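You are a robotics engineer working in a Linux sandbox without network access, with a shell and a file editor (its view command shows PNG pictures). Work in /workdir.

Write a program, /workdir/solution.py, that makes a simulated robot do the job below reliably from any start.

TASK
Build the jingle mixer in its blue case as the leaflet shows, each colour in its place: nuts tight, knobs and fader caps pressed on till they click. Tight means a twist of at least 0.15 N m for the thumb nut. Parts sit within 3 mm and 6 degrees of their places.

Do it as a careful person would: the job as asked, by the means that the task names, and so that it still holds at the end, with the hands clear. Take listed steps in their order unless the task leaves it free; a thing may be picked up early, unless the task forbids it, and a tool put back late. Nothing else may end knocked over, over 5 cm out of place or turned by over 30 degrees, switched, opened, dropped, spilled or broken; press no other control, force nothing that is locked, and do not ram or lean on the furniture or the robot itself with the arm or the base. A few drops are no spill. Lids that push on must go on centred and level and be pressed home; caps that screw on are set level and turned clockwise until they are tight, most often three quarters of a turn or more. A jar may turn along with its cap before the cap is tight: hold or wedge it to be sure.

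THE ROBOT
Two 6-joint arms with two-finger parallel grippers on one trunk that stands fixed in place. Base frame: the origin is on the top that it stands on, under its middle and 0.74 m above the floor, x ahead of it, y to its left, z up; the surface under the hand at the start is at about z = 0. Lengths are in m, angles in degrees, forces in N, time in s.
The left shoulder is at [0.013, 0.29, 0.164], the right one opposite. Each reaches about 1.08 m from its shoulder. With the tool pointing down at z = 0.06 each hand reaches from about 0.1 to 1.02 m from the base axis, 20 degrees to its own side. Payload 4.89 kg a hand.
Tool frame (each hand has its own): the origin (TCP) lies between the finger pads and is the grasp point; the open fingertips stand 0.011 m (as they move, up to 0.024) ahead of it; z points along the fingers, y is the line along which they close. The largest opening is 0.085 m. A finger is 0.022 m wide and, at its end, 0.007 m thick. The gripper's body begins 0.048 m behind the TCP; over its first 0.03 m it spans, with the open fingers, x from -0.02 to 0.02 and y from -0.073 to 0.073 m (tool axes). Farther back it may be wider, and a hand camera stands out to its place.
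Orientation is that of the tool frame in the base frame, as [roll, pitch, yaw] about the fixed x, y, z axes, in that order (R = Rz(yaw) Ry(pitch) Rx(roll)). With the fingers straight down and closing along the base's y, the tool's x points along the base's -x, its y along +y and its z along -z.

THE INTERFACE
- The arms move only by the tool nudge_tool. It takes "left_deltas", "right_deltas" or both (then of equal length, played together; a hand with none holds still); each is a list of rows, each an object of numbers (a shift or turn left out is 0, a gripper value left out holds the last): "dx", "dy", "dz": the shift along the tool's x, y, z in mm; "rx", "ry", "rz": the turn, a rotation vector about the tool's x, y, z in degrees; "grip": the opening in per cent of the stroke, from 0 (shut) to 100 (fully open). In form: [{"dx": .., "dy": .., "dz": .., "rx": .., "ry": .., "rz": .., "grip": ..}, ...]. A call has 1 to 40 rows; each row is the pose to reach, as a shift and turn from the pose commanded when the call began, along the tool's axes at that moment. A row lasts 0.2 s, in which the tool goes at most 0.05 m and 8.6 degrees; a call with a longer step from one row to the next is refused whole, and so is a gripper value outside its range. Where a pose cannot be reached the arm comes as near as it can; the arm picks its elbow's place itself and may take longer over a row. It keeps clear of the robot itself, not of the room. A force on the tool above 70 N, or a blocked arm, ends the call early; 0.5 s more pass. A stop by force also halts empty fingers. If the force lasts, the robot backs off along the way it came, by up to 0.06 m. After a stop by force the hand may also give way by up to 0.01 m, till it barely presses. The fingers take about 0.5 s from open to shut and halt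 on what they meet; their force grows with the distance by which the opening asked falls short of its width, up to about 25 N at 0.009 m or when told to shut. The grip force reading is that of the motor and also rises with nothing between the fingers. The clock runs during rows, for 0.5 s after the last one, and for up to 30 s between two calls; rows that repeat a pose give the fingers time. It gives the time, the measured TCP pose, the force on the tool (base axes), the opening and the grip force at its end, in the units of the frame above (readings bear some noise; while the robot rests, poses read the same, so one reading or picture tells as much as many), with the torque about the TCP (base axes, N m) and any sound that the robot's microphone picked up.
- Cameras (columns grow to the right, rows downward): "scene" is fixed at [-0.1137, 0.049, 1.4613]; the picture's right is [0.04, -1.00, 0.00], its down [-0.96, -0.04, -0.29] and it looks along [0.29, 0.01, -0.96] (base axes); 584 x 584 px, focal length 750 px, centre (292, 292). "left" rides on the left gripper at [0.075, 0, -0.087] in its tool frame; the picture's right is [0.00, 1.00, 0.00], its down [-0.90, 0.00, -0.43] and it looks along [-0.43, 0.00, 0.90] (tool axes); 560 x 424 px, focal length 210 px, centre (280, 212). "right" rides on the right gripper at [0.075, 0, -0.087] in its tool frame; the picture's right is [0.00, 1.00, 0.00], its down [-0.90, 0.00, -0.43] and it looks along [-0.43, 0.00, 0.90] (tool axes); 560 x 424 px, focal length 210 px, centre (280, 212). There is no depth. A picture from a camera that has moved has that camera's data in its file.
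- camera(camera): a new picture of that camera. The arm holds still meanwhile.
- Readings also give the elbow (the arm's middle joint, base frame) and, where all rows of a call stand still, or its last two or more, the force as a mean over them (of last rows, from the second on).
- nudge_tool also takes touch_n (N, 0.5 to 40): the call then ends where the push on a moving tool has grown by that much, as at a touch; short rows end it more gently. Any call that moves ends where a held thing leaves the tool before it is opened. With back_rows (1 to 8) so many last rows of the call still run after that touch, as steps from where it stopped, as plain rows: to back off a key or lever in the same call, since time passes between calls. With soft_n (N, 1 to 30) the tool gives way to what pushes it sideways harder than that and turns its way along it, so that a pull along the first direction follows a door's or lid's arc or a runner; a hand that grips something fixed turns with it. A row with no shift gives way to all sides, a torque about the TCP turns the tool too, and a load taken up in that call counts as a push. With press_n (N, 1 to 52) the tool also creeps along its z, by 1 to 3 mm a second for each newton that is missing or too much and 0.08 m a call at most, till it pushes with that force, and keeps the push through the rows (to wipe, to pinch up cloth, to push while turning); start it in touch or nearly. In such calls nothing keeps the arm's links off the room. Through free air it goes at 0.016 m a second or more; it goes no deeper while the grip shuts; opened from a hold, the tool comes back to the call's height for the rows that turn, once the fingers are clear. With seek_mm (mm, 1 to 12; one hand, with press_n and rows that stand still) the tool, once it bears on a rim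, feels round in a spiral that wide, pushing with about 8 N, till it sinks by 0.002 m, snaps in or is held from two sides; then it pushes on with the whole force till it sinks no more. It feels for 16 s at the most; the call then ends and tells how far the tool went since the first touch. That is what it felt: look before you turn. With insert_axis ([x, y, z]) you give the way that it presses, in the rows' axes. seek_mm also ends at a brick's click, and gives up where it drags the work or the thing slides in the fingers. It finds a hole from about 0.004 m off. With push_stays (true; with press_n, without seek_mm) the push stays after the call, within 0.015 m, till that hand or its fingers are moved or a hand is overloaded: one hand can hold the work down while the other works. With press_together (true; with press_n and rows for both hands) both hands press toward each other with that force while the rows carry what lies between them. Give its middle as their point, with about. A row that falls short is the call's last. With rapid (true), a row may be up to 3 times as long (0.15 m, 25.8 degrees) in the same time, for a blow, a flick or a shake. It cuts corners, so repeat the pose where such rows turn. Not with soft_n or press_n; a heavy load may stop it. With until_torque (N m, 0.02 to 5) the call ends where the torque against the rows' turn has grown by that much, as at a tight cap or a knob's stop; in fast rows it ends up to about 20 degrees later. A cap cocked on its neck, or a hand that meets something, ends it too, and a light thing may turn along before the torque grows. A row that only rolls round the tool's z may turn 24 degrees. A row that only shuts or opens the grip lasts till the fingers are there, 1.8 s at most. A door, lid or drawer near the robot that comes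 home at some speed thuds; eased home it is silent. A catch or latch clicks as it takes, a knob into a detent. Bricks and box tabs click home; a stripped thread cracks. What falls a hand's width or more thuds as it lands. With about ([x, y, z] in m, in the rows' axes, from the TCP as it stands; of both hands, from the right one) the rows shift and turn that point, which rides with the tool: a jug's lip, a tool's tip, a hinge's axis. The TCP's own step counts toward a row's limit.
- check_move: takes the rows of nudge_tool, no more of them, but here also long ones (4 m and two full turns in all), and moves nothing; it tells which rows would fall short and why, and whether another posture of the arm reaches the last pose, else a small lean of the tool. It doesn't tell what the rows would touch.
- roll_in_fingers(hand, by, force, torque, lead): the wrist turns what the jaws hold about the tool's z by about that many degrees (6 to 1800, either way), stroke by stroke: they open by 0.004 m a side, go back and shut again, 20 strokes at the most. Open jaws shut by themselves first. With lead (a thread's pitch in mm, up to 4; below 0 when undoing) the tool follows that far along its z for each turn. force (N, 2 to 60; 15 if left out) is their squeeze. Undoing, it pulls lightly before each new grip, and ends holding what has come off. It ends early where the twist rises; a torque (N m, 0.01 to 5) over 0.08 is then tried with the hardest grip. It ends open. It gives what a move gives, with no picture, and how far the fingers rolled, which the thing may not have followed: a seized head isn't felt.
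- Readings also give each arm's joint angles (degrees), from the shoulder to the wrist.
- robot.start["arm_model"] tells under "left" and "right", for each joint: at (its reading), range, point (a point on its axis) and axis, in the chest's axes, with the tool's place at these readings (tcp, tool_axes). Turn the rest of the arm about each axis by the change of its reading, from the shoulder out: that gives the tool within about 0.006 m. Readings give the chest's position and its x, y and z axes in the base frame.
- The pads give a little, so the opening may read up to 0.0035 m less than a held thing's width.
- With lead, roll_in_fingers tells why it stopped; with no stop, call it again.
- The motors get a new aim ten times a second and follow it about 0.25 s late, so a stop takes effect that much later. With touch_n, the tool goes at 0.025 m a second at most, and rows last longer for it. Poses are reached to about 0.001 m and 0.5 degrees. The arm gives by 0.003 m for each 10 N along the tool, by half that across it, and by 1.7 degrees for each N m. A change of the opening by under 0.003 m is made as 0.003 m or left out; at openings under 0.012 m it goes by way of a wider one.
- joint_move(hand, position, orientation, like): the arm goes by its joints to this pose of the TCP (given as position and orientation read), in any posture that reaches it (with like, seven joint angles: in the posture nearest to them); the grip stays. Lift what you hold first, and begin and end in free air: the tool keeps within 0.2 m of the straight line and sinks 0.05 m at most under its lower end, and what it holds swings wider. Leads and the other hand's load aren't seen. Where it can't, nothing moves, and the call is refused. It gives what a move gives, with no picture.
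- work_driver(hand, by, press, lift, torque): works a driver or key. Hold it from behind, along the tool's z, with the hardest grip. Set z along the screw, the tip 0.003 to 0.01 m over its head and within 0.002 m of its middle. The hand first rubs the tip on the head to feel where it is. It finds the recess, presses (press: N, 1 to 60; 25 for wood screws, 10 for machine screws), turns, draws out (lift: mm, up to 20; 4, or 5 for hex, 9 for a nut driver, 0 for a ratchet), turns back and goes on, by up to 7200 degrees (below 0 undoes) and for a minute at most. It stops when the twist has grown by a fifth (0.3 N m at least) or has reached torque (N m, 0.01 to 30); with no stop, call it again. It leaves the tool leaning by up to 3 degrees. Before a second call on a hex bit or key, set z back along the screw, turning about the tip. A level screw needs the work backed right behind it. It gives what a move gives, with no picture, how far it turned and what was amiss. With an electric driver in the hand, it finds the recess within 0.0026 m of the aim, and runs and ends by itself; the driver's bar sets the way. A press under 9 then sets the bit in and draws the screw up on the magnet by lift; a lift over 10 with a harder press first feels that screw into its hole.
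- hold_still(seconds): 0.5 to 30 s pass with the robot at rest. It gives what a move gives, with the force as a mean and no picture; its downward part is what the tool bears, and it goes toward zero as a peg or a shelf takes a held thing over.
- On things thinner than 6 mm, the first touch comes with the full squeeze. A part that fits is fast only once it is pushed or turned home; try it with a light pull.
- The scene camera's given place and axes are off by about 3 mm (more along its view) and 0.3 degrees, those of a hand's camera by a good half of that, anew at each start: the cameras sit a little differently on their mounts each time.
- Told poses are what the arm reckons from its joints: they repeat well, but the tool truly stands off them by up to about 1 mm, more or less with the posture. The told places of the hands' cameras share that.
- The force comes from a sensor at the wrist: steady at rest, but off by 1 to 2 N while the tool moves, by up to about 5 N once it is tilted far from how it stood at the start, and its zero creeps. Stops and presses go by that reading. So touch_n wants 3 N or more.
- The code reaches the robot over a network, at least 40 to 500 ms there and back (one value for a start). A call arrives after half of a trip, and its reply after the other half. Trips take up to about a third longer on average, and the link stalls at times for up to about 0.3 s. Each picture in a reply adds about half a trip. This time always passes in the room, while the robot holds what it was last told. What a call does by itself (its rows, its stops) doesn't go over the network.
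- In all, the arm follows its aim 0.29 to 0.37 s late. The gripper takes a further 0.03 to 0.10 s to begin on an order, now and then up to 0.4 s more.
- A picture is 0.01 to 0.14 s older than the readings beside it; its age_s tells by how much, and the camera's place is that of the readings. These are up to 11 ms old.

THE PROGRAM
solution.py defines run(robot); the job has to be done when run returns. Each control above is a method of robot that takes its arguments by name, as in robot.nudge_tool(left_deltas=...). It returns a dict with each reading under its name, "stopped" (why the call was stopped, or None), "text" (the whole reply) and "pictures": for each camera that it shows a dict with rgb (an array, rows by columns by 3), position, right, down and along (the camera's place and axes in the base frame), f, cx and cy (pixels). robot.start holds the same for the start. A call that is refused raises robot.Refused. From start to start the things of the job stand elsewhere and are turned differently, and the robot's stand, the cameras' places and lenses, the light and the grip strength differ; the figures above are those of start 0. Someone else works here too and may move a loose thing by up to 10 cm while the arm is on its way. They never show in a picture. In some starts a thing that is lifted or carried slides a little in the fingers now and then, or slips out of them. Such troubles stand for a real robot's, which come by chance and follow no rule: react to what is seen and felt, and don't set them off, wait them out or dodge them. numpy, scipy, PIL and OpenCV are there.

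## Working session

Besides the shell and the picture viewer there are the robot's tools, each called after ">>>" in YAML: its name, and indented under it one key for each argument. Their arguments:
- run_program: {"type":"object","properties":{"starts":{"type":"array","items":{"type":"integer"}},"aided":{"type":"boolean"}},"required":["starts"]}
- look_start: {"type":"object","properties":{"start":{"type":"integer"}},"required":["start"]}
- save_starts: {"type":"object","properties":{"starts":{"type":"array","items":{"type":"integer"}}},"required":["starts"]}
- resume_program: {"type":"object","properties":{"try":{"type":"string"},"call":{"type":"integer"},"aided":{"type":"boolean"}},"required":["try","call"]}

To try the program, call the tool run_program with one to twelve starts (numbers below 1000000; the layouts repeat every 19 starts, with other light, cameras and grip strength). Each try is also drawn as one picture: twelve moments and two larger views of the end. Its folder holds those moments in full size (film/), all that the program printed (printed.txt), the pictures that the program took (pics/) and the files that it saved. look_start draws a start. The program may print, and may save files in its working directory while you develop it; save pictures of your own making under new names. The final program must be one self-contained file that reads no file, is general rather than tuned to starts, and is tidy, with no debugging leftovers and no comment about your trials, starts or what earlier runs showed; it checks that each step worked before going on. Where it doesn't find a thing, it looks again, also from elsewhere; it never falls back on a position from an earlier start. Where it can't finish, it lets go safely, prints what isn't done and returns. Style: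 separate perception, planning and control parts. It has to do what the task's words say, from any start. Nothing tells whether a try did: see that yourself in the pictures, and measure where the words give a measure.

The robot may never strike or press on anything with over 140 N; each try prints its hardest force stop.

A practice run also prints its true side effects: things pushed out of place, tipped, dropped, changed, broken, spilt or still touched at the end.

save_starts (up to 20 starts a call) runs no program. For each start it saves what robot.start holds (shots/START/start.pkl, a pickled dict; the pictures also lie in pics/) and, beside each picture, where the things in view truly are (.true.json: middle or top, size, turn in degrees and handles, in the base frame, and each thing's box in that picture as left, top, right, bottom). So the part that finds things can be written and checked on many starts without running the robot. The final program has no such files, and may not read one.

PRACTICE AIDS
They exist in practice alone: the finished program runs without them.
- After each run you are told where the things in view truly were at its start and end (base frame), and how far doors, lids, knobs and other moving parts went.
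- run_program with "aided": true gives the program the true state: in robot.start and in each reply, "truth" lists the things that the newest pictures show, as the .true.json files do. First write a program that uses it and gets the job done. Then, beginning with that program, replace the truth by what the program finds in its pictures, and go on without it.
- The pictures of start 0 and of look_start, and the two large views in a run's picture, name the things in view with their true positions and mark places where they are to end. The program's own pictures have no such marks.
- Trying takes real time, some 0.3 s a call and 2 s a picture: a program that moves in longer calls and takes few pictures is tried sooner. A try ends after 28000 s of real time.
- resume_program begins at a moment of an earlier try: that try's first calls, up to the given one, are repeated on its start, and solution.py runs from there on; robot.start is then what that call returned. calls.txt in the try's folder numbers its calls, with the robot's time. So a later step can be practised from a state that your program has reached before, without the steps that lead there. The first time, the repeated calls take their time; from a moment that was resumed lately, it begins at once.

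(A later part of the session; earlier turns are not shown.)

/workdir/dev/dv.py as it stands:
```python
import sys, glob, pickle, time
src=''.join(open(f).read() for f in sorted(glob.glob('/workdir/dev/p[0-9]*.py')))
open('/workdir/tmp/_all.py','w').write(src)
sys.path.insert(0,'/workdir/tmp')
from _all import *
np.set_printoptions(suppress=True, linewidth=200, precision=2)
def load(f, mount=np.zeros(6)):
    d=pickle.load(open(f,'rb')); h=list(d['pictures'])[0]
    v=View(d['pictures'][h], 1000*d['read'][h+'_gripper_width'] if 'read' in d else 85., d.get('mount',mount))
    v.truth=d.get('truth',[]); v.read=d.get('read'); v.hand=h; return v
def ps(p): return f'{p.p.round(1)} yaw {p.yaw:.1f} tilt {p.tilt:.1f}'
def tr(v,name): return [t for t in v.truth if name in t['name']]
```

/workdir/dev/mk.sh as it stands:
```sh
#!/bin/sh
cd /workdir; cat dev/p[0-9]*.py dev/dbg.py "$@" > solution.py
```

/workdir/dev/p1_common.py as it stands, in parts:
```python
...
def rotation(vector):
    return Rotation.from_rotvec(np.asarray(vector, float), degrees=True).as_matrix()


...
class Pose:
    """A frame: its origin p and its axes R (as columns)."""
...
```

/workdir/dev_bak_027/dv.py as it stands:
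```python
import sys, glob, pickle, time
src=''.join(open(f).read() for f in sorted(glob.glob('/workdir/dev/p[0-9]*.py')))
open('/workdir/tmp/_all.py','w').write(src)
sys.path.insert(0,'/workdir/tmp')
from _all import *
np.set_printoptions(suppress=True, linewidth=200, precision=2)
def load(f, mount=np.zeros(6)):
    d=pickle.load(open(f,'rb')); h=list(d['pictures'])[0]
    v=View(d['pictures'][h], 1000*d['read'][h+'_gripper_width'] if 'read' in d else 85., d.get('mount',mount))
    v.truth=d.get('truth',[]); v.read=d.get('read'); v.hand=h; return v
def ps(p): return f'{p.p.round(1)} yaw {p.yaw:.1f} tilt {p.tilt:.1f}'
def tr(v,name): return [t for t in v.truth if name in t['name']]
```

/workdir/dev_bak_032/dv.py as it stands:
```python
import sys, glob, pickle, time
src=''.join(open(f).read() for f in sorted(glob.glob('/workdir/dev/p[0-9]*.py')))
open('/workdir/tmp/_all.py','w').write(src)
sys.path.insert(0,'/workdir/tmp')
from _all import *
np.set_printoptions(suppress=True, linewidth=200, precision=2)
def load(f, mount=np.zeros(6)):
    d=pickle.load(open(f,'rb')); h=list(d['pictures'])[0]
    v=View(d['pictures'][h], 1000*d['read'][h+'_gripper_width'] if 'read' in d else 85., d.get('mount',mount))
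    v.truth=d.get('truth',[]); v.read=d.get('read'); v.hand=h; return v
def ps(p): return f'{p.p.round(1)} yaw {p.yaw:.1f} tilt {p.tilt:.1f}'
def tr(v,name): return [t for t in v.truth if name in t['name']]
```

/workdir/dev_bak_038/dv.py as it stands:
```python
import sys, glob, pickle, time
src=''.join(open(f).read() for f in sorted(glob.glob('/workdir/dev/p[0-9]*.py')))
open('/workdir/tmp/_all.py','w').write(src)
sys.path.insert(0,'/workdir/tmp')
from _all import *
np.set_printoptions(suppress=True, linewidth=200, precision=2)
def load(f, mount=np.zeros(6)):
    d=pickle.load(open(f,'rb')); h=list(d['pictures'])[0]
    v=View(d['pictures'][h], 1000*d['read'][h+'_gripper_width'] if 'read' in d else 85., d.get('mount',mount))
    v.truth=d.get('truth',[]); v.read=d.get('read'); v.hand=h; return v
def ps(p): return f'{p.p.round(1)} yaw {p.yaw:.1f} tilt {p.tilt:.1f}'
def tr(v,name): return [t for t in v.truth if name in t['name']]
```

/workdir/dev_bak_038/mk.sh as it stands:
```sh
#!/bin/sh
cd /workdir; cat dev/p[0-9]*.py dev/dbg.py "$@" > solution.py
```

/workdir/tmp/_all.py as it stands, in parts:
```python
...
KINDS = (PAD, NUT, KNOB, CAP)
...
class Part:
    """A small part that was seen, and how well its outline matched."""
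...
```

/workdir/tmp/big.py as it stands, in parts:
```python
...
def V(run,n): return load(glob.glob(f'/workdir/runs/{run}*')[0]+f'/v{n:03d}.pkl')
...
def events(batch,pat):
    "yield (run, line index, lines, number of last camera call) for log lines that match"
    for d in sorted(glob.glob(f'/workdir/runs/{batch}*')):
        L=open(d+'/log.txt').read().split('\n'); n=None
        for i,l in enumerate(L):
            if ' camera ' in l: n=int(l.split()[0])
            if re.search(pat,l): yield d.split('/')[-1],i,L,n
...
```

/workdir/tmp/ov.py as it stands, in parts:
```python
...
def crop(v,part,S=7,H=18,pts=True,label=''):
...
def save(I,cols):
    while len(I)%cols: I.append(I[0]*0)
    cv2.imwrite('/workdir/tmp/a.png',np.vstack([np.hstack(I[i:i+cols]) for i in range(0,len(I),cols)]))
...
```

```bash
cd /workdir; dev/mk.sh dev/x_flip.py; python -c "import ast;ast.parse(open('solution.py').read())"; cat dev/sm.sh; cat tmp/big.py; ls runs | tail -15
```

```text
#!/bin/sh
# sm.sh run pattern : summary lines
cd /workdir; d=$(ls -dt runs/${1:-*}*/ | head -1); grep -E "${2:-^  >|^##}" $d/log.txt | sed 's/array//g; s/.head pan, tilt: \[[^]]*\].,\?//; s/ \[\]//; s/ T \[[^]]*\]//; s/nudge//; s/lean \[[^]]*\] //; s/, .insert_axis.: \[[^]]*\]//; s/; the commanded pose is now the measured one//; s/ tilt 0.00//; s/  */ /g' | cut -c1-${3:-170}
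from ov import *
def draw(v,things,S=1.4,label=''):
    im=cv2.resize(v.rgb.astype(np.uint8),None,fx=S,fy=S,interpolation=cv2.INTER_CUBIC)[...,::-1].copy()
    f=lambda p:tuple(((p+0.5)*S-0.5).round().astype(int).tolist())
    for E,P in things:
        for p in v.project(P(E.points[E.seen_from(P.inverse()(v.pose.p))])): cv2.circle(im,f(p),2,(0,0,255),-1)
        m=match_edges(v,E,P,1.5)
        for p in m.pixels[abs(m.errors(P))<0.7]: cv2.circle(im,f(p),2,(255,255,0),-1)
    im=im[::-1,::-1].copy(); cv2.putText(im,label,(3,16),0,0.6,(255,0,255),2); return im
def V(run,n): return load(glob.glob(f'/workdir/runs/{run}*')[0]+f'/v{n:03d}.pkl')
def handof(v):
    r=v.read; return Pose(1000*np.array(r[v.hand+'_position']),Rotation.from_euler('xyz',r[v.hand+'_orientation'],degrees=True).as_matrix())
import re
def events(batch,pat):
    "yield (run, line index, lines, number of last camera call) for log lines that match"
    for d in sorted(glob.glob(f'/workdir/runs/{batch}*')):
        L=open(d+'/log.txt').read().split('\n'); n=None
        for i,l in enumerate(L):
            if ' camera ' in l: n=int(l.split()[0])
            if re.search(pat,l): yield d.split('/')[-1],i,L,n
def nums(s): return [float(x) for x in re.findall(r'-?\d+\.?\d*',s)]
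def lastdeck(L,i):
    l=next(l for l in L[i::-1] if '> note_deck' in l); a=nums(l); return Pose.flat(*a[:4])
036_start104
037_start103
037_start108
038_start104
038_start105
038_start112
038_start113
038_start114
038_start115
038_start116
038_start117
038_start118
038_start123
038_start124
038_start130
```

>>> run_program:
  starts: [1,6,8,13]
  aided: true

```text
start 1: the program ran to its end; ended at 556 s after 377 calls; force stops 0; side effects: none; picture: runs/039_start1/film.png
truly, at the start (base frame, m): circuit board middle [0.334, 0.431, 0.032], turned -86.0 degrees; front panel middle [0.593, 0.41, 0.027], turned -4.0 degrees; green jingle pad middle [0.435, -0.222, 0.015], turned -90.0 degrees; orange jingle pad middle [0.439, -0.033, 0.011], turned 0.0 degrees; purple jingle pad middle [0.435, -0.286, 0.015], turned -90.0 degrees; white jingle pad middle [0.435, -0.158, 0.015], turned -90.0 degrees; thumb nut middle [0.375, -0.094, 0.011], turned -90.0 degrees; thumb nut middle [0.335, -0.071, 0.011], turned -16.0 degrees; thumb nut middle [0.373, -0.203, 0.011], turned 170.0 degrees; thumb nut middle [0.375, -0.286, 0.011], turned -90.0 degrees; red knob middle [0.486, -0.106, 0.01], turned 69.0 degrees; red knob middle [0.336, -0.218, 0.014], turned 89.0 degrees; blue knob middle [0.508, -0.258, 0.01], turned -171.0 degrees; yellow knob middle [0.318, -0.14, 0.014], turned -90.0 degrees; yellow knob middle [0.318, -0.29, 0.014], turned -90.0 degrees; blue fader cap middle [0.085, -0.057, 0.008], turned 2.0 degrees
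truly, at the end (base frame, m): circuit board middle [0.334, 0.431, 0.032], turned -86.0 degrees; front panel middle [0.593, 0.41, 0.027], turned -4.0 degrees; green jingle pad middle [0.435, -0.222, 0.015], turned -90.0 degrees; orange jingle pad middle [0.161, -0.1, 0.011], turned 89.0 degrees; purple jingle pad middle [0.435, -0.286, 0.015], turned -90.0 degrees; white jingle pad middle [0.435, -0.158, 0.015], turned -90.0 degrees; thumb nut middle [0.171, -0.004, 0.007], turned 5.0 degrees; thumb nut middle [0.335, -0.071, 0.011], turned -16.0 degrees; thumb nut middle [0.373, -0.203, 0.011], turned 170.0 degrees; thumb nut middle [0.375, -0.286, 0.011], turned -90.0 degrees; red knob middle [0.486, -0.106, 0.01], turned 69.0 degrees; red knob middle [0.336, -0.218, 0.014], turned 89.0 degrees; blue knob middle [0.508, -0.258, 0.01], turned -171.0 degrees; blue knob middle [0.248, -0.127, 0.014], turned 29.0 degrees; yellow knob middle [0.32, -0.14, 0.014], turned -112.0 degrees; yellow knob middle [0.318, -0.29, 0.014], turned -90.0 degrees
  width 24.8 24.6 -57
ochre thumb nut 1 [160. -20.  -0.] [([0.159, -0.018], 90)]
  width 24.4 24.6 -57
ochre thumb nut 2 [160. -20.   0.] [([0.159, -0.02], 180)]
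  width 24.4 24.6 -57
ochre thumb nut 3 [160. -20.  -0.] []
thumb nut 0.0 the fingers missed the thumb nut
fader cap 0.0 the fingers missed the fader cap
  width 19.9 20.0 -57
yellow knob 1 [ 320. -140.    4.] [([0.322, -0.138], 90)]
  width 19.2 20.0 -57
yellow knob 2 [ 320. -140.    4.] [([0.319, -0.141], 180)]
  width 18.7 20.0 -57
yellow knob 3 [ 320. -140.    4.] [([0.321, -0.141], 87)]
  width 19.6 20.0 -57
yellow knob 0 [ 320. -140.    4.] [([0.32, -0.14], 0)]
  width 26.0 32.0 -57
orange pad 1 [ 160. -100.    0.] [([0.162, -0.101], 98)]
  width 31.2 32.0 -57
orange pad 2 [ 160. -100.    0.] [([0.157, -0.1], 180)]
  width 30.7 32.0 -57
orange pad 3 [ 160. -100.   -0.] [([0.159, -0.099], 98)]
  width 30.7 32.0 -57
orange pad 0 [ 160. -100.    0.] [([0.161, -0.1], 0)]

start 6: the program ran to its end; ended at 937 s after 594 calls; force stops 0; side effects: none; picture: runs/039_start6/film.png
truly, at the start (base frame, m): circuit board middle [0.219, 0.383, 0.032], turned -90.0 degrees; front panel middle [0.414, 0.385, 0.029], turned -90.0 degrees; green jingle pad middle [0.35, -0.26, 0.015], turned 148.0 degrees; orange jingle pad middle [0.335, -0.144, 0.015], turned -90.0 degrees; purple jingle pad middle [0.335, -0.336, 0.015], turned -90.0 degrees; white jingle pad middle [0.335, -0.208, 0.015], turned -90.0 degrees; thumb nut middle [0.285, -0.166, 0.011], turned -91.0 degrees; thumb nut middle [0.275, -0.208, 0.011], turned -90.0 degrees; thumb nut middle [0.275, -0.272, 0.011], turned -90.0 degrees; thumb nut middle [0.275, -0.336, 0.011], turned -90.0 degrees; red knob middle [0.218, -0.14, 0.014], turned -90.0 degrees; red knob middle [0.218, -0.29, 0.014], turned -90.0 degrees; blue knob middle [0.387, -0.154, 0.01], turned -137.0 degrees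; blue knob middle [-0.025, -0.167, 0.01], turned 130.0 degrees; yellow knob middle [0.411, -0.307, 0.01], turned 100.0 degrees; yellow knob middle [0.218, -0.34, 0.014], turned -90.0 degrees
truly, at the end (base frame, m): circuit board middle [0.219, 0.383, 0.032], turned -90.0 degrees; front panel middle [0.414, 0.385, 0.029], turned -90.0 degrees; green jingle pad middle [0.35, -0.26, 0.015], turned 148.0 degrees; orange jingle pad middle [0.32, -0.14, 0.015], turned 45.0 degrees; purple jingle pad middle [0.335, -0.336, 0.015], turned -90.0 degrees; white jingle pad middle [0.335, -0.208, 0.015], turned -90.0 degrees; thumb nut middle [0.279, -0.14, 0.017], turned -88.0 degrees; thumb nut middle [0.275, -0.208, 0.011], turned -90.0 degrees; thumb nut middle [0.275, -0.272, 0.011], turned -90.0 degrees; thumb nut middle [0.275, -0.336, 0.011], turned -90.0 degrees; red knob middle [0.218, -0.14, 0.014], turned -90.0 degrees; red knob middle [0.218, -0.29, 0.014], turned -90.0 degrees; blue knob middle [0.387, -0.154, 0.01], turned -137.0 degrees; blue knob middle [-0.025, -0.167, 0.01], turned 130.0 degrees; yellow knob middle [0.411, -0.307, 0.01], turned 100.0 degrees; yellow knob middle [0.36, -0.04, 0.01], turned -32.0 degrees
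  width 24.8 24.6 -57
ochre thumb nut 1 [360. -40.  -0.] [([0.358, -0.039], 90)]
  width 24.1 24.6 -50
ochre thumb nut 2 [360. -40.   0.] [([0.359, -0.04], 180)]
thumb nut 0.0 the right arm was stopped: stopped in row 9 (right hand): the held thing left the tool; the commanded pose is now the measured one
  width 14.0 14.0 -57
red fader cap 1 [360. -40.  -0.] []
  width 14.0 14.0 -57
red fader cap 2 [360. -20.  -0.] [([0.36, -0.02], 93)]
  width 14.0 14.0 -57
red fader cap 3 [ 280. -160.    4.] []
fader cap 30.4 the fingers met something beside the fader cap
  width 19.2 20.0 -57
yellow knob 1 [360. -40.  -0.] [([0.36, -0.04], 90)]
  width 18.9 20.0 -50
yellow knob 2 [360. -40.   0.] []
  width 18.9 20.0 -57
yellow knob 3 [360. -40.   0.] [([0.359, -0.039], 90)]
  width 19.6 20.0 -50
yellow knob 0 [360. -40.   0.] [([0.36, -0.04], 0)]
  width 25.9 32.0 0
orange pad 1 [ 340. -140.    4.] [([0.34, -0.139], 0)]
  width 25.9 32.0 -57
orange pad 2 [ 340. -140.    4.] [([0.337, -0.138], 98)]
  width 30.8 32.0 40
orange pad 3 [ 320. -140.    4.] [([0.32, -0.14], 0)]
  width 25.9 26.0 0
orange pad 0 [ 320. -140.    4.] [([0.32, -0.14], 0)]

start 8: the program ran to its end; ended at 995 s after 483 calls; force stops 0; side effects: none; picture: runs/039_start8/film.png
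truly, at the start (base frame, m): circuit board middle [0.315, 0.425, 0.032], turned -90.0 degrees; front panel middle [0.531, 0.419, 0.029], turned 86.0 degrees; green jingle pad middle [0.515, -0.236, 0.011], turned -70.0 degrees; orange jingle pad middle [0.349, -0.257, 0.015], turned -105.0 degrees; purple jingle pad middle [0.456, -0.296, 0.015], turned -89.0 degrees; white jingle pad middle [0.468, -0.185, 0.015], turned 3.0 degrees; thumb nut middle [0.386, -0.091, 0.011], turned -34.0 degrees; thumb nut middle [0.476, -0.126, 0.011], turned 109.0 degrees; thumb nut middle [0.394, -0.233, 0.011], turned -89.0 degrees; thumb nut middle [0.396, -0.297, 0.011], turned -89.0 degrees; red knob middle [0.334, -0.103, 0.014], turned -89.0 degrees; red knob middle [0.443, -0.25, 0.014], turned -4.0 degrees; blue knob middle [0.336, -0.203, 0.014], turned -89.0 degrees; blue knob middle [0.258, -0.162, 0.014], turned -84.0 degrees; yellow knob middle [0.335, -0.153, 0.014], turned -89.0 degrees; yellow knob middle [0.339, -0.303, 0.014], turned -89.0 degrees
truly, at the end (base frame, m): circuit board middle [0.315, 0.425, 0.032], turned -90.0 degrees; front panel middle [0.531, 0.419, 0.029], turned 86.0 degrees; green jingle pad middle [0.44, -0.4, 0.011], turned -71.0 degrees; orange jingle pad middle [0.349, -0.257, 0.015], turned -105.0 degrees; purple jingle pad middle [0.456, -0.296, 0.015], turned -89.0 degrees; white jingle pad middle [0.468, -0.185, 0.015], turned 3.0 degrees; thumb nut middle [0.392, -0.155, 0.011], turned -64.0 degrees; thumb nut middle [0.476, -0.126, 0.011], turned 109.0 degrees; thumb nut middle [0.394, -0.233, 0.011], turned -89.0 degrees; thumb nut middle [0.396, -0.297, 0.011], turned -89.0 degrees; red knob middle [0.334, -0.103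, 0.014], turned -89.0 degrees; red knob middle [0.443, -0.25, 0.014], turned -4.0 degrees; blue knob middle [0.361, -0.399, 0.01], turned -88.0 degrees; blue knob middle [0.258, -0.163, 0.014], turned -84.0 degrees; yellow knob middle [0.335, -0.153, 0.014], turned -89.0 degrees; yellow knob middle [0.339, -0.303, 0.014], turned -89.0 degrees
  width 24.4 24.6 -57
ochre thumb nut 1 [ 400. -140.    4.] [([0.402, -0.142], 90)]
  width 24.8 24.6 -57
ochre thumb nut 2 [ 400. -160.    4.] [([0.4, -0.16], 180)]
  width 24.0 24.6 -57
ochre thumb nut 3 [ 400. -160.    4.] [([0.402, -0.157], 90)]
thumb nut 0.0 the right arm was stopped: stopped in row 5 (right hand): the held thing left the tool; the commanded pose is now the measured one
  width 24.0 24.0 -57
yellow fader cap 1 [160. -20.  -0.] []
  width 24.0 24.0 -57
yellow fader cap 2 [160. -20.  -0.] []
  width 24.0 24.0 -57
yellow fader cap 3 [160. -20.  -0.] []
  width 24.0 24.0 -57
yellow fader cap 0 [160. -20.   0.] []
  width 19.6 20.0 -57
blue knob 1 [ 360. -400.   -0.] [([0.359, -0.4], 90)]
  width 18.8 20.0 -57
blue knob 2 [ 360. -400.    0.] [([0.359, -0.399], 180)]
  width 18.4 20.0 -57
blue knob 3 [ 360. -400.    0.] [([0.359, -0.4], 87)]
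  width 19.6 20.0 -57
blue knob 0 [ 360. -400.    0.] [([0.361, -0.399], 0)]
  width 25.6 32.0 -57
green pad 1 [ 440. -400.   -0.] [([0.439, -0.398], 98)]
  width 30.8 32.0 -57
green pad 2 [ 440. -400.    0.] [([0.441, -0.403], 180)]
  width 30.4 32.0 -57
green pad 3 [ 440. -400.    0.] [([0.441, -0.402], 98)]
  width 30.4 32.0 -57
green pad 0 [ 440. -400.   -0.] [([0.44, -0.4], 0)]

start 13: the program ran to its end; ended at 414 s after 262 calls; force stops 0; side effects: none; picture: runs/039_start13/film.png
truly, at the start (base frame, m): circuit board middle [0.315, 0.425, 0.032], turned -90.0 degrees; front panel middle [0.51, 0.425, 0.029], turned -90.0 degrees; green jingle pad middle [0.435, -0.222, 0.015], turned -90.0 degrees; orange jingle pad middle [0.323, -0.19, 0.015], turned -94.0 degrees; purple jingle pad middle [0.435, -0.286, 0.015], turned -90.0 degrees; white jingle pad middle [0.435, -0.158, 0.015], turned -90.0 degrees; thumb nut middle [0.375, -0.094, 0.011], turned -90.0 degrees; thumb nut middle [0.418, -0.082, 0.011], turned -8.0 degrees; thumb nut middle [0.385, -0.191, 0.011], turned -139.0 degrees; thumb nut middle [0.375, -0.286, 0.011], turned -90.0 degrees; red knob middle [0.318, -0.09, 0.014], turned -90.0 degrees; red knob middle [0.318, -0.24, 0.014], turned -90.0 degrees; blue knob middle [0.485, -0.236, 0.01], turned -30.0 degrees; blue knob middle [0.242, -0.067, 0.014], turned -67.0 degrees; yellow knob middle [0.365, -0.141, 0.014], turned -121.0 degrees; yellow knob middle [0.318, -0.29, 0.014], turned -90.0 degrees
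truly, at the end (base frame, m): circuit board middle [0.315, 0.425, 0.032], turned -90.0 degrees; front panel middle [0.51, 0.425, 0.029], turned -90.0 degrees; green jingle pad middle [0.439, -0.402, 0.011], turned -93.0 degrees; orange jingle pad middle [0.323, -0.19, 0.015], turned -95.0 degrees; purple jingle pad middle [0.435, -0.286, 0.015], turned -90.0 degrees; white jingle pad middle [0.435, -0.158, 0.015], turned -90.0 degrees; thumb nut middle [0.384, -0.1, 0.011], turned -108.0 degrees; thumb nut middle [0.418, -0.082, 0.011], turned -8.0 degrees; thumb nut middle [0.385, -0.191, 0.011], turned -139.0 degrees; thumb nut middle [0.375, -0.286, 0.011], turned -90.0 degrees; red knob middle [0.318, -0.09, 0.014], turned -90.0 degrees; red knob middle [0.318, -0.24, 0.014], turned -90.0 degrees; blue knob middle [0.485, -0.236, 0.01], turned -30.0 degrees; blue knob middle [0.16, -0.02, 0.01], turned -60.0 degrees; yellow knob middle [0.365, -0.141, 0.014], turned -121.0 degrees; yellow knob middle [0.318, -0.29, 0.014], turned -90.0 degrees
thumb nut 0.0 the right arm was stopped: stopped in row 5 (right hand): the held thing left the tool; the commanded pose is now the measured one
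  width 23.9 24.0 -57
blue fader cap 1 [ 160. -140.    0.] []
  width 23.9 24.0 -57
blue fader cap 2 [ 160. -140.    0.] []
fader cap 0.0 the fingers missed the fader cap
  width 20.0 20.0 -57
blue knob 1 [160. -20.  -0.] [([0.16, -0.02], 90)]
knob 34.5 the fingers met something beside the knob
  width 26.0 32.0 -57
green pad 1 [ 440. -380.    0.] [([0.44, -0.378], 98)]
  width 30.8 32.0 -57
green pad 2 [ 440. -400.    0.] [([0.44, -0.402], 180)]
  width 30.8 32.0 -57
green pad 3 [ 440. -400.    0.] [([0.441, -0.401], 98)]
  width 30.8 32.0 -57
green pad 0 [ 440. -400.   -0.] [([0.439, -0.402], 0)]
```

```bash
cd /workdir; for s in 1 6 8 13; do echo == $s; grep -n -B9 -E "^## (thumb nut|fader cap|knob) " runs/039_start$s/log.txt | grep -v " check " | sed 's/array//g; s/.head pan, tilt: \[[^]]*\].,\?//; s/ \[\]//; s/ T \[[^]]*\]//; s/nudge//; s/; the commanded pose is now the measured one//; s/ tilt 0.00//; s/  */ /g' | cut -c1-190; done
```

```text
== 1
143-## ochre thumb nut 3 [160. -20. -0.]
145-116 t172/106 r [131.9 -48.4 64.2] yaw 44.9 lean [22.2 22. ] F [0.9, -0.2, -0.7] w 45.1 0.1 
146-117 camera right
148- > approach ('ochre', 'thumb nut', '[164.9 -15.1 12.3] yaw 25.59 tilt 90.00', 1.0, False,)
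149-119 t173/107 r [142.8 -37.6 40.8] yaw 44.8 lean [22.2 21.9] F [0.2, -0.1, -1.1] w 39.1 0.0 
150-120 t175/108 r {'touch_n': 4.5} [148.5 -31.7 29.5] yaw 44.9 lean [22.2 22. ] F [0.2, -0.1, 0.1] w 39.1 0.1 
151-121 t176/108 r [148.5 -31.8 29.5] yaw 44.9 lean [22.2 22. ] F [0.2, -0.3, 0.0] w 0.0 18.7 
152:## thumb nut 0.0 the fingers missed the thumb nut
--
188-150 t218/139 r [221.1 -77.4 115. ] yaw 45.7 lean [-26.6 -27.4] F [-3.3, -1.0, 1.8] w 36.4 0.0 
190-152 t221/141 r [ 196.6 -102.2 52.4] yaw 46.4 lean [-30.3 -31.7] F [-2.3, 0.6, 2.0] w 45.6 0.1 
191-153 camera right
193- > approach ('yellow', 'fader cap', '[ 160. -140. 16.] yaw -133.91 tilt 180.00', 0.81, False,)
194-155 t223/142 r [ 182.9 -116. 36.1] yaw 46.4 lean [-30.3 -31.7] F [-2.8, -0.1, 2.1] w 38.4 0.1 
195-156 t224/143 r {'touch_n': 4.5} [ 173.9 -125.2 25.6] yaw 46.4 lean [-30.4 -31.7] F [-2.6, -0.1, 1.7] w 38.4 0.0 
196-157 t226/143 r [ 173.9 -125.2 25.5] yaw 46.4 lean [-30.4 -31.7] F [-2.8, 0.0, 1.7] w 0.0 19.1 
197:## fader cap 0.0 the fingers missed the fader cap
== 6
114-92 t143/89 r [330.4 -57.5 63.8] yaw 30.1 lean [27.1 15.6] F [-0.1, 0.4, -4.2] w 45.1 0.2 
115-93 camera right
117- > approach ('ochre', 'thumb nut', '[360. -40. 14.] yaw 75.00 tilt 180.00', 1.0, False, [('thumb nut', [0.359, -0.04], 28.0, 180, [0.0, 0.014])])
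118-95 t145/90 r [343.2 -50.1 40.9] yaw 30.1 lean [27.1 15.6] F [-0.4, 0.2, -3.9] w 38.5 0.1 
119-96 t146/91 r {'touch_n': 4.5} [350.3 -45.9 29.1] yaw 30.1 lean [27. 15.6] F [-0.5, 0.4, -3.5] w 38.5 0.1 
120-97 t148/92 r [350.4 -45.9 29.2] yaw 30.1 lean [27.1 15.6] F [-0.2, 0.7, -2.9] w 24.8 20.7 
122-99 t150/94 r [317.2 -49.7 114.9] yaw 37.9 lean [13.7 10.6] F [-0.7, 0.6, -2.3] w 0.0 15.2 ['stop 9 (right hand): the held thing left the tool']
123:## thumb nut 0.0 the right arm was stopped: stopped in row 9 (right hand): the held thing left the tool
--
286-239 t376/288 r [ 280.3 -159.6 74.2] yaw 1.9 lean [-0.1 -0.1] F [-0.7, -0.1, -0.2] w 45.5 0.0 
287-240 camera right
289- > approach ('red', 'fader cap', '[ 279.7 -152. 16. ] yaw 2.31 tilt 90.00', 1.0, False,)
290-242 t377/290 r [ 280.6 -159.2 51.2] yaw 2.5 lean [-0. 0.3] F [-1.7, -0.3, 9.4] w 31.1 1.1 
291-243 t378/291 r {'touch_n': 4.5} [ 280.3 -159.3 51.5] yaw 2.4 lean [-0. 0.4] F [0.2, -0.1, 1.6] w 30.4 0.4 ['stop 2 (right hand): TOUCH']
292:## fader cap 30.4 the fingers met something beside the fader cap
== 8
145-116 t230/141 r [ 365.6 -139.9 67.9] yaw -29.9 lean [ 26.9 -15.6] F [0.9, 0.9, 0.1] w 44.8 0.0 
146-117 camera right
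148- > approach ('ochre', 'thumb nut', '[ 406.1 -163.5 16.3] yaw 47.07 tilt 90.00', 0.93, False, [('thumb nut', [0.402, -0.157], -119.0, 90, [0.0, 0.033])])
149-119 t233/143 r [ 379.1 -147. 44.2] yaw -29.9 lean [ 26.9 -15.6] F [1.0, 0.6, 0.4] w 38.8 0.1 
150-120 t235/144 r {'touch_n': 4.5} [ 385.1 -151.9 33.7] yaw -29.9 lean [ 26.9 -15.6] F [1.0, 0.5, -0.2] w 38.8 0.1 
151-121 t237/145 r [ 384.8 -151.9 33.6] yaw -30.0 lean [ 27.1 -15.5] F [1.8, 0.8, 0.1] w 24.8 40.1 
153-123 t239/148 r [ 348.1 -131.1 97.9] yaw -29.9 lean [ 27.2 -15.5] F [1.0, 0.1, -0.6] w 0.0 32.5 ['stop 5 (right hand): the held thing left the tool']
154:## thumb nut 0.0 the right arm was stopped: stopped in row 5 (right hand): the held thing left the tool
== 13
39-33 camera right
40- > note_parts (9, 16)
42- > approach ('ochre', 'thumb nut', '[375.9 -93.9 4. ] yaw 0.00', 1.0, True, [('thumb nut', [0.375, -0.094], -90.0, 0, [0.004, 0.018])])
43-35 t51/33 r [375.8 -93.6 45.1] yaw 59.9 lean [0.1 0. ] F [0.4, 0.1, 0.3] w 38.0 0.1 
44-36 t52/34 r {'touch_n': 4.5} [375.7 -93.5 31.3] yaw 59.9 lean [0.1 0. ] F [-0.3, -0.2, 0.3] w 38.0 0.0 
45-37 t53/35 r [375.8 -93.6 31.3] yaw 59.9 lean [-0.2 0.4] F [0.1, 0.2, 0.4] w 25.3 31.8 
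47-39 t55/37 r [375.7 -93.6 101.1] yaw 59.9 lean [-0.2 0.5] F [0.0, 0.0, -0.1] w 0.0 24.5 ['stop 5 (right hand): the held thing left the tool']
48:## thumb nut 0.0 the right arm was stopped: stopped in row 5 (right hand): the held thing left the tool
--
126-## blue fader cap 2 [ 160. -140. 0.]
128-103 t158/97 r [ 119.8 -140.3 64. ] yaw 0.1 lean [31. 0.1] F [0.5, 0.7, -0.1] w 44.9 0.1 
129-104 camera right
131- > approach ('blue', 'fader cap', '[ 160. -140. 16.] yaw -179.64 tilt 180.00', 1.0, False,)
132-106 t160/98 r [ 133.7 -140.6 41.5] yaw 0.1 lean [31. 0.1] F [0.5, 0.7, 0.2] w 38.0 0.0 
133-107 t162/99 r {'touch_n': 4.5} [ 142.8 -139.6 29.6] yaw 0.6 lean [31.3 0.6] F [0.5, 0.5, -0.2] w 38.0 0.0 
134-108 t163/99 r [ 142.7 -139.7 29.5] yaw 0.6 lean [31.3 0.6] F [0.3, 0.6, -0.3] w 0.0 25.7 
135:## fader cap 0.0 the fingers missed the fader cap
--
181-DATA 146 knob blue 1 160.0 -20.0 10.0 -110.4 -29.6 -110.4 [('blue knob', [0.16, -0.02], -60.0, 90, [-0.003, 0.022])]
182-## blue knob 1 [160. -20. -0.] [([0.16, -0.02], 90)]
184-148 t230/143 r [127.7 -38.8 64.7] yaw 29.6 lean [27.1 15.5] F [0.4, 0.2, 0.3] w 45.3 0.0 
185-149 camera right
187- > approach ('blue', 'knob', '[168.2 -15.3 10. ] yaw 90.33 tilt 90.00', 0.94, False, [('blue knob', [0.16, -0.02], -60.0, 90, [-0.003, 0.022])])
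188-151 t232/145 r [138.6 -32.6 45. ] yaw 30.1 lean [26.9 15.7] F [0.2, 0.2, 0.6] w 34.5 0.1 
189-152 t233/145 r {'touch_n': 4.5} [141.4 -31.1 40.9] yaw 30.1 lean [26.9 15.7] F [0.6, 0.2, 0.1] w 34.5 0.0 ['stop 3 (right hand): TOUCH']
190:## knob 34.5 the fingers met something beside the knob
```

```bash
cd /workdir; cat tmp/ov.py; grep -h DATA runs/039_start*/log.txt | wc -l; grep DATA runs/039_start13/log.txt | head -12
```

```text
import sys; sys.path.insert(0,'/workdir/dev')
from dv import *
W=pickle.load(open('/workdir/tmp/W.pkl','rb'))
def true_parts(v):
    for t in v.truth:
        n=t['name']
        for k,key in ((PAD,'pad'),(NUT,'nut'),(KNOB,'knob'),(CAP,'cap')):
            if key in n and 'mixer' not in n:
                yield Part(k,'ochre' if k is NUT else n.split()[0],Pose.flat(1000*t['centre'][0],1000*t['centre'][1],1000*t['foot_top_z'][0],t['yaw']))
def crop(v,part,S=7,H=18,pts=True,label=''):
    c=v.project(part.middle).round().astype(int)
    im=cv2.copyMakeBorder(v.rgb.astype(np.uint8),200,200,200,200,0)[c[1]-H+200:c[1]+H+200,c[0]-H+200:c[0]+H+200]
    im=cv2.resize(im,None,fx=S,fy=S,interpolation=cv2.INTER_CUBIC)[...,::-1].copy()
    f=lambda p:tuple((((p-c+H)+0.5)*S-0.5).round().astype(int).tolist())
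    if pts:
        E=WHITE_TOP if part.colour=="white" else OUTLINES[part.kind]
        for p in v.project(part.pose(E.points[E.seen_from(part.pose.inverse()(v.pose.p))])): cv2.circle(im,f(p),2,(0,0,0),-1)
        for p in match_edges(v,E,part.pose,2.5).pixels: cv2.circle(im,f(p),1,(255,255,0),-1)
    cv2.putText(im,label or f'{part.quality:.2f}',(3,14),0,0.5,(255,0,255),1)
    return im
def save(I,cols):
    while len(I)%cols: I.append(I[0]*0)
    cv2.imwrite('/workdir/tmp/a.png',np.vstack([np.hstack(I[i:i+cols]) for i in range(0,len(I),cols)]))
if __name__=='__main__':
    I=[]
    for s,r in ((3,1),(7,2),(12,1),(16,1)):
        v=load(f'survey/{s}/R{r}.pkl',W[s]['mount']); seen=set()
        for p in true_parts(v):
            if (p.kind,p.colour) in seen or p.colour in('purple','blue'): continue
            seen.add((p.kind,p.colour))
            q=fit_part(v,p.kind,p.colour,p.pose); print(s,p.kind.name,p.colour,(q.pose.p-p.pose.p).round(1),round(q.pose.yaw-p.pose.yaw),round(q.quality,2))
            I.append(crop(v,q))
    save(I,6)
181
DATA 68 fader_cap blue 1 160.0 -140.0 7.0 -0.3 90.0 0.3 []
DATA 71 fader_cap blue 1 160.0 -140.0 7.0 -0.3 90.0 0.3 []
DATA 74 fader_cap blue 1 160.0 -140.0 7.0 -0.3 90.0 0.3 []
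DATA 77 fader_cap blue 1 160.0 -140.0 7.0 -0.3 90.0 0.3 []
DATA 92 fader_cap blue 2 160.0 -140.0 8.0 -0.6 180.0 0.0 []
DATA 95 fader_cap blue 2 160.0 -140.0 8.0 -0.6 180.0 0.0 []
DATA 98 fader_cap blue 2 160.0 -140.0 8.0 -0.6 180.0 0.0 []
DATA 101 fader_cap blue 2 160.0 -140.0 8.0 -0.6 180.0 0.0 []
DATA 137 knob blue 1 160.0 -20.0 10.0 -110.4 -29.6 -110.4 [('blue knob', [0.16, -0.02], -60.0, 90, [-0.003, 0.022])]
DATA 140 knob blue 1 160.0 -20.0 10.0 -110.4 -29.6 -110.4 [('blue knob', [0.16, -0.02], -60.0, 90, [-0.003, 0.022])]
DATA 143 knob blue 1 160.0 -20.0 10.0 -110.4 -29.6 -110.4 [('blue knob', [0.16, -0.02], -60.0, 90, [-0.003, 0.022])]
DATA 146 knob blue 1 160.0 -20.0 10.0 -110.4 -29.6 -110.4 [('blue knob', [0.16, -0.02], -60.0, 90, [-0.003, 0.022])]
```

```bash
cd /workdir; cat dev/dv.py; cat > tmp/data.py <<'EOF'
from big import *
KN={k.name.replace(' ','_'):k for k in KINDS}
def data(batch='039'):
    for run,i,L,n in events(batch,'^DATA'):
        w=L[i].split(); n=int(w[1]); kind=KN[w[2]]; a=[float(x) for x in w[5:11]]
        R=rotation(a[3:]); P=Pose(np.array(a[:3])-R@(0,0,kind.height/2),R)
        yield run,n,int(w[4]),Part(kind,w[3],P)
if __name__=='__main__':
    I=[]
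    for run,n,label,part in data():
        if part.kind.name in sys.argv[1:]:
            v=V(run+'/',n); I.append(crop(v,part,S=2,H=50,pts=False,label=f'{run[9:]} {n} L{label}'))
    save(I,8)
EOF
PYTHONPATH=$PYTHONPATH:/workdir/tmp python tmp/data.py "fader cap"
```

```text
import sys, glob, pickle, time
src=''.join(open(f).read() for f in sorted(glob.glob('/workdir/dev/p[0-9]*.py')))
open('/workdir/tmp/_all.py','w').write(src)
sys.path.insert(0,'/workdir/tmp')
from _all import *
np.set_printoptions(suppress=True, linewidth=200, precision=2)
def load(f, mount=np.zeros(6)):
    d=pickle.load(open(f,'rb')); h=list(d['pictures'])[0]
    v=View(d['pictures'][h], 1000*d['read'][h+'_gripper_width'] if 'read' in d else 85., d.get('mount',mount))
    v.truth=d.get('truth',[]); v.read=d.get('read'); v.hand=h; return v
def ps(p): return f'{p.p.round(1)} yaw {p.yaw:.1f} tilt {p.tilt:.1f}'
def tr(v,name): return [t for t in v.truth if name in t['name']]Traceback (most recent call last):
  File "/workdir/tmp/data.py", line 12, in <module>
    v=V(run+'/',n); I.append(crop(v,part,S=2,H=50,pts=False,label=f'{run[9:]} {n} L{label}'))
  File "/workdir/tmp/big.py", line 10, in V
    def V(run,n): return load(glob.glob(f'/workdir/runs/{run}*')[0]+f'/v{n:03d}.pkl')
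                         ~~~~^^^^^^^^^^^^^^^^^^^^^^^^^^^^^^^^^^^^^^^^^^^^^^^^^^^^^^^^
  File "/workdir/dev/dv.py", line 8, in load
    d=pickle.load(open(f,'rb')); h=list(d['pictures'])[0]
                  ~~~~^^^^^^^^
NotADirectoryError: [Errno 20] Not a directory: '/workdir/runs/039_start13/v125.pkl/v068.pkl'
```

```bash
cd /workdir; sed -i "s|^def V(run,n).*|def V(run,n): return load(sorted(glob.glob(f'/workdir/runs/{run}*'))[0]+f'/v{n:03d}.pkl')|" tmp/big.py; sed -i "s|V(run+'/',n)|V(run,n)|" tmp/data.py; PYTHONPATH=$PYTHONPATH:/workdir/tmp python tmp/data.py "fader cap"
```

```text
(no output)
```

View /workdir/tmp/a.png

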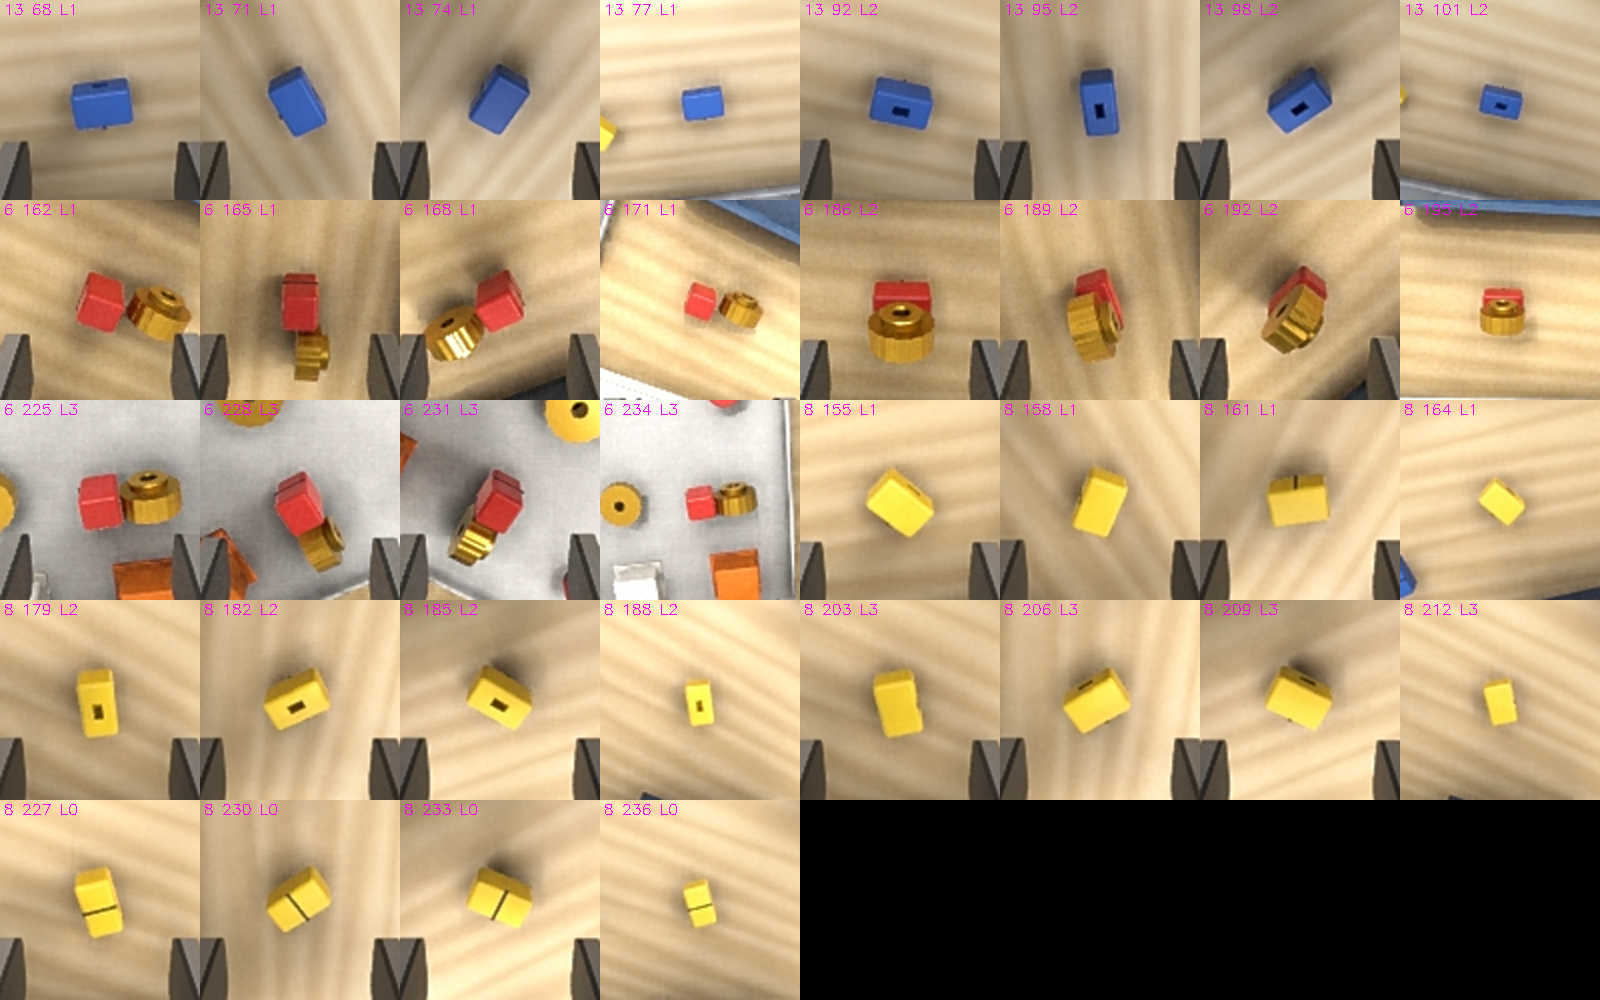

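```bash
cd /workdir; sed -i "s/S=2,H=50/S=2,H=33/; s/save(I,8)/save(I,12)/" tmp/data.py; PYTHONPATH=$PYTHONPATH:/workdir/tmp python tmp/data.py "thumb nut" knob pad
```

```text
(no output)
```

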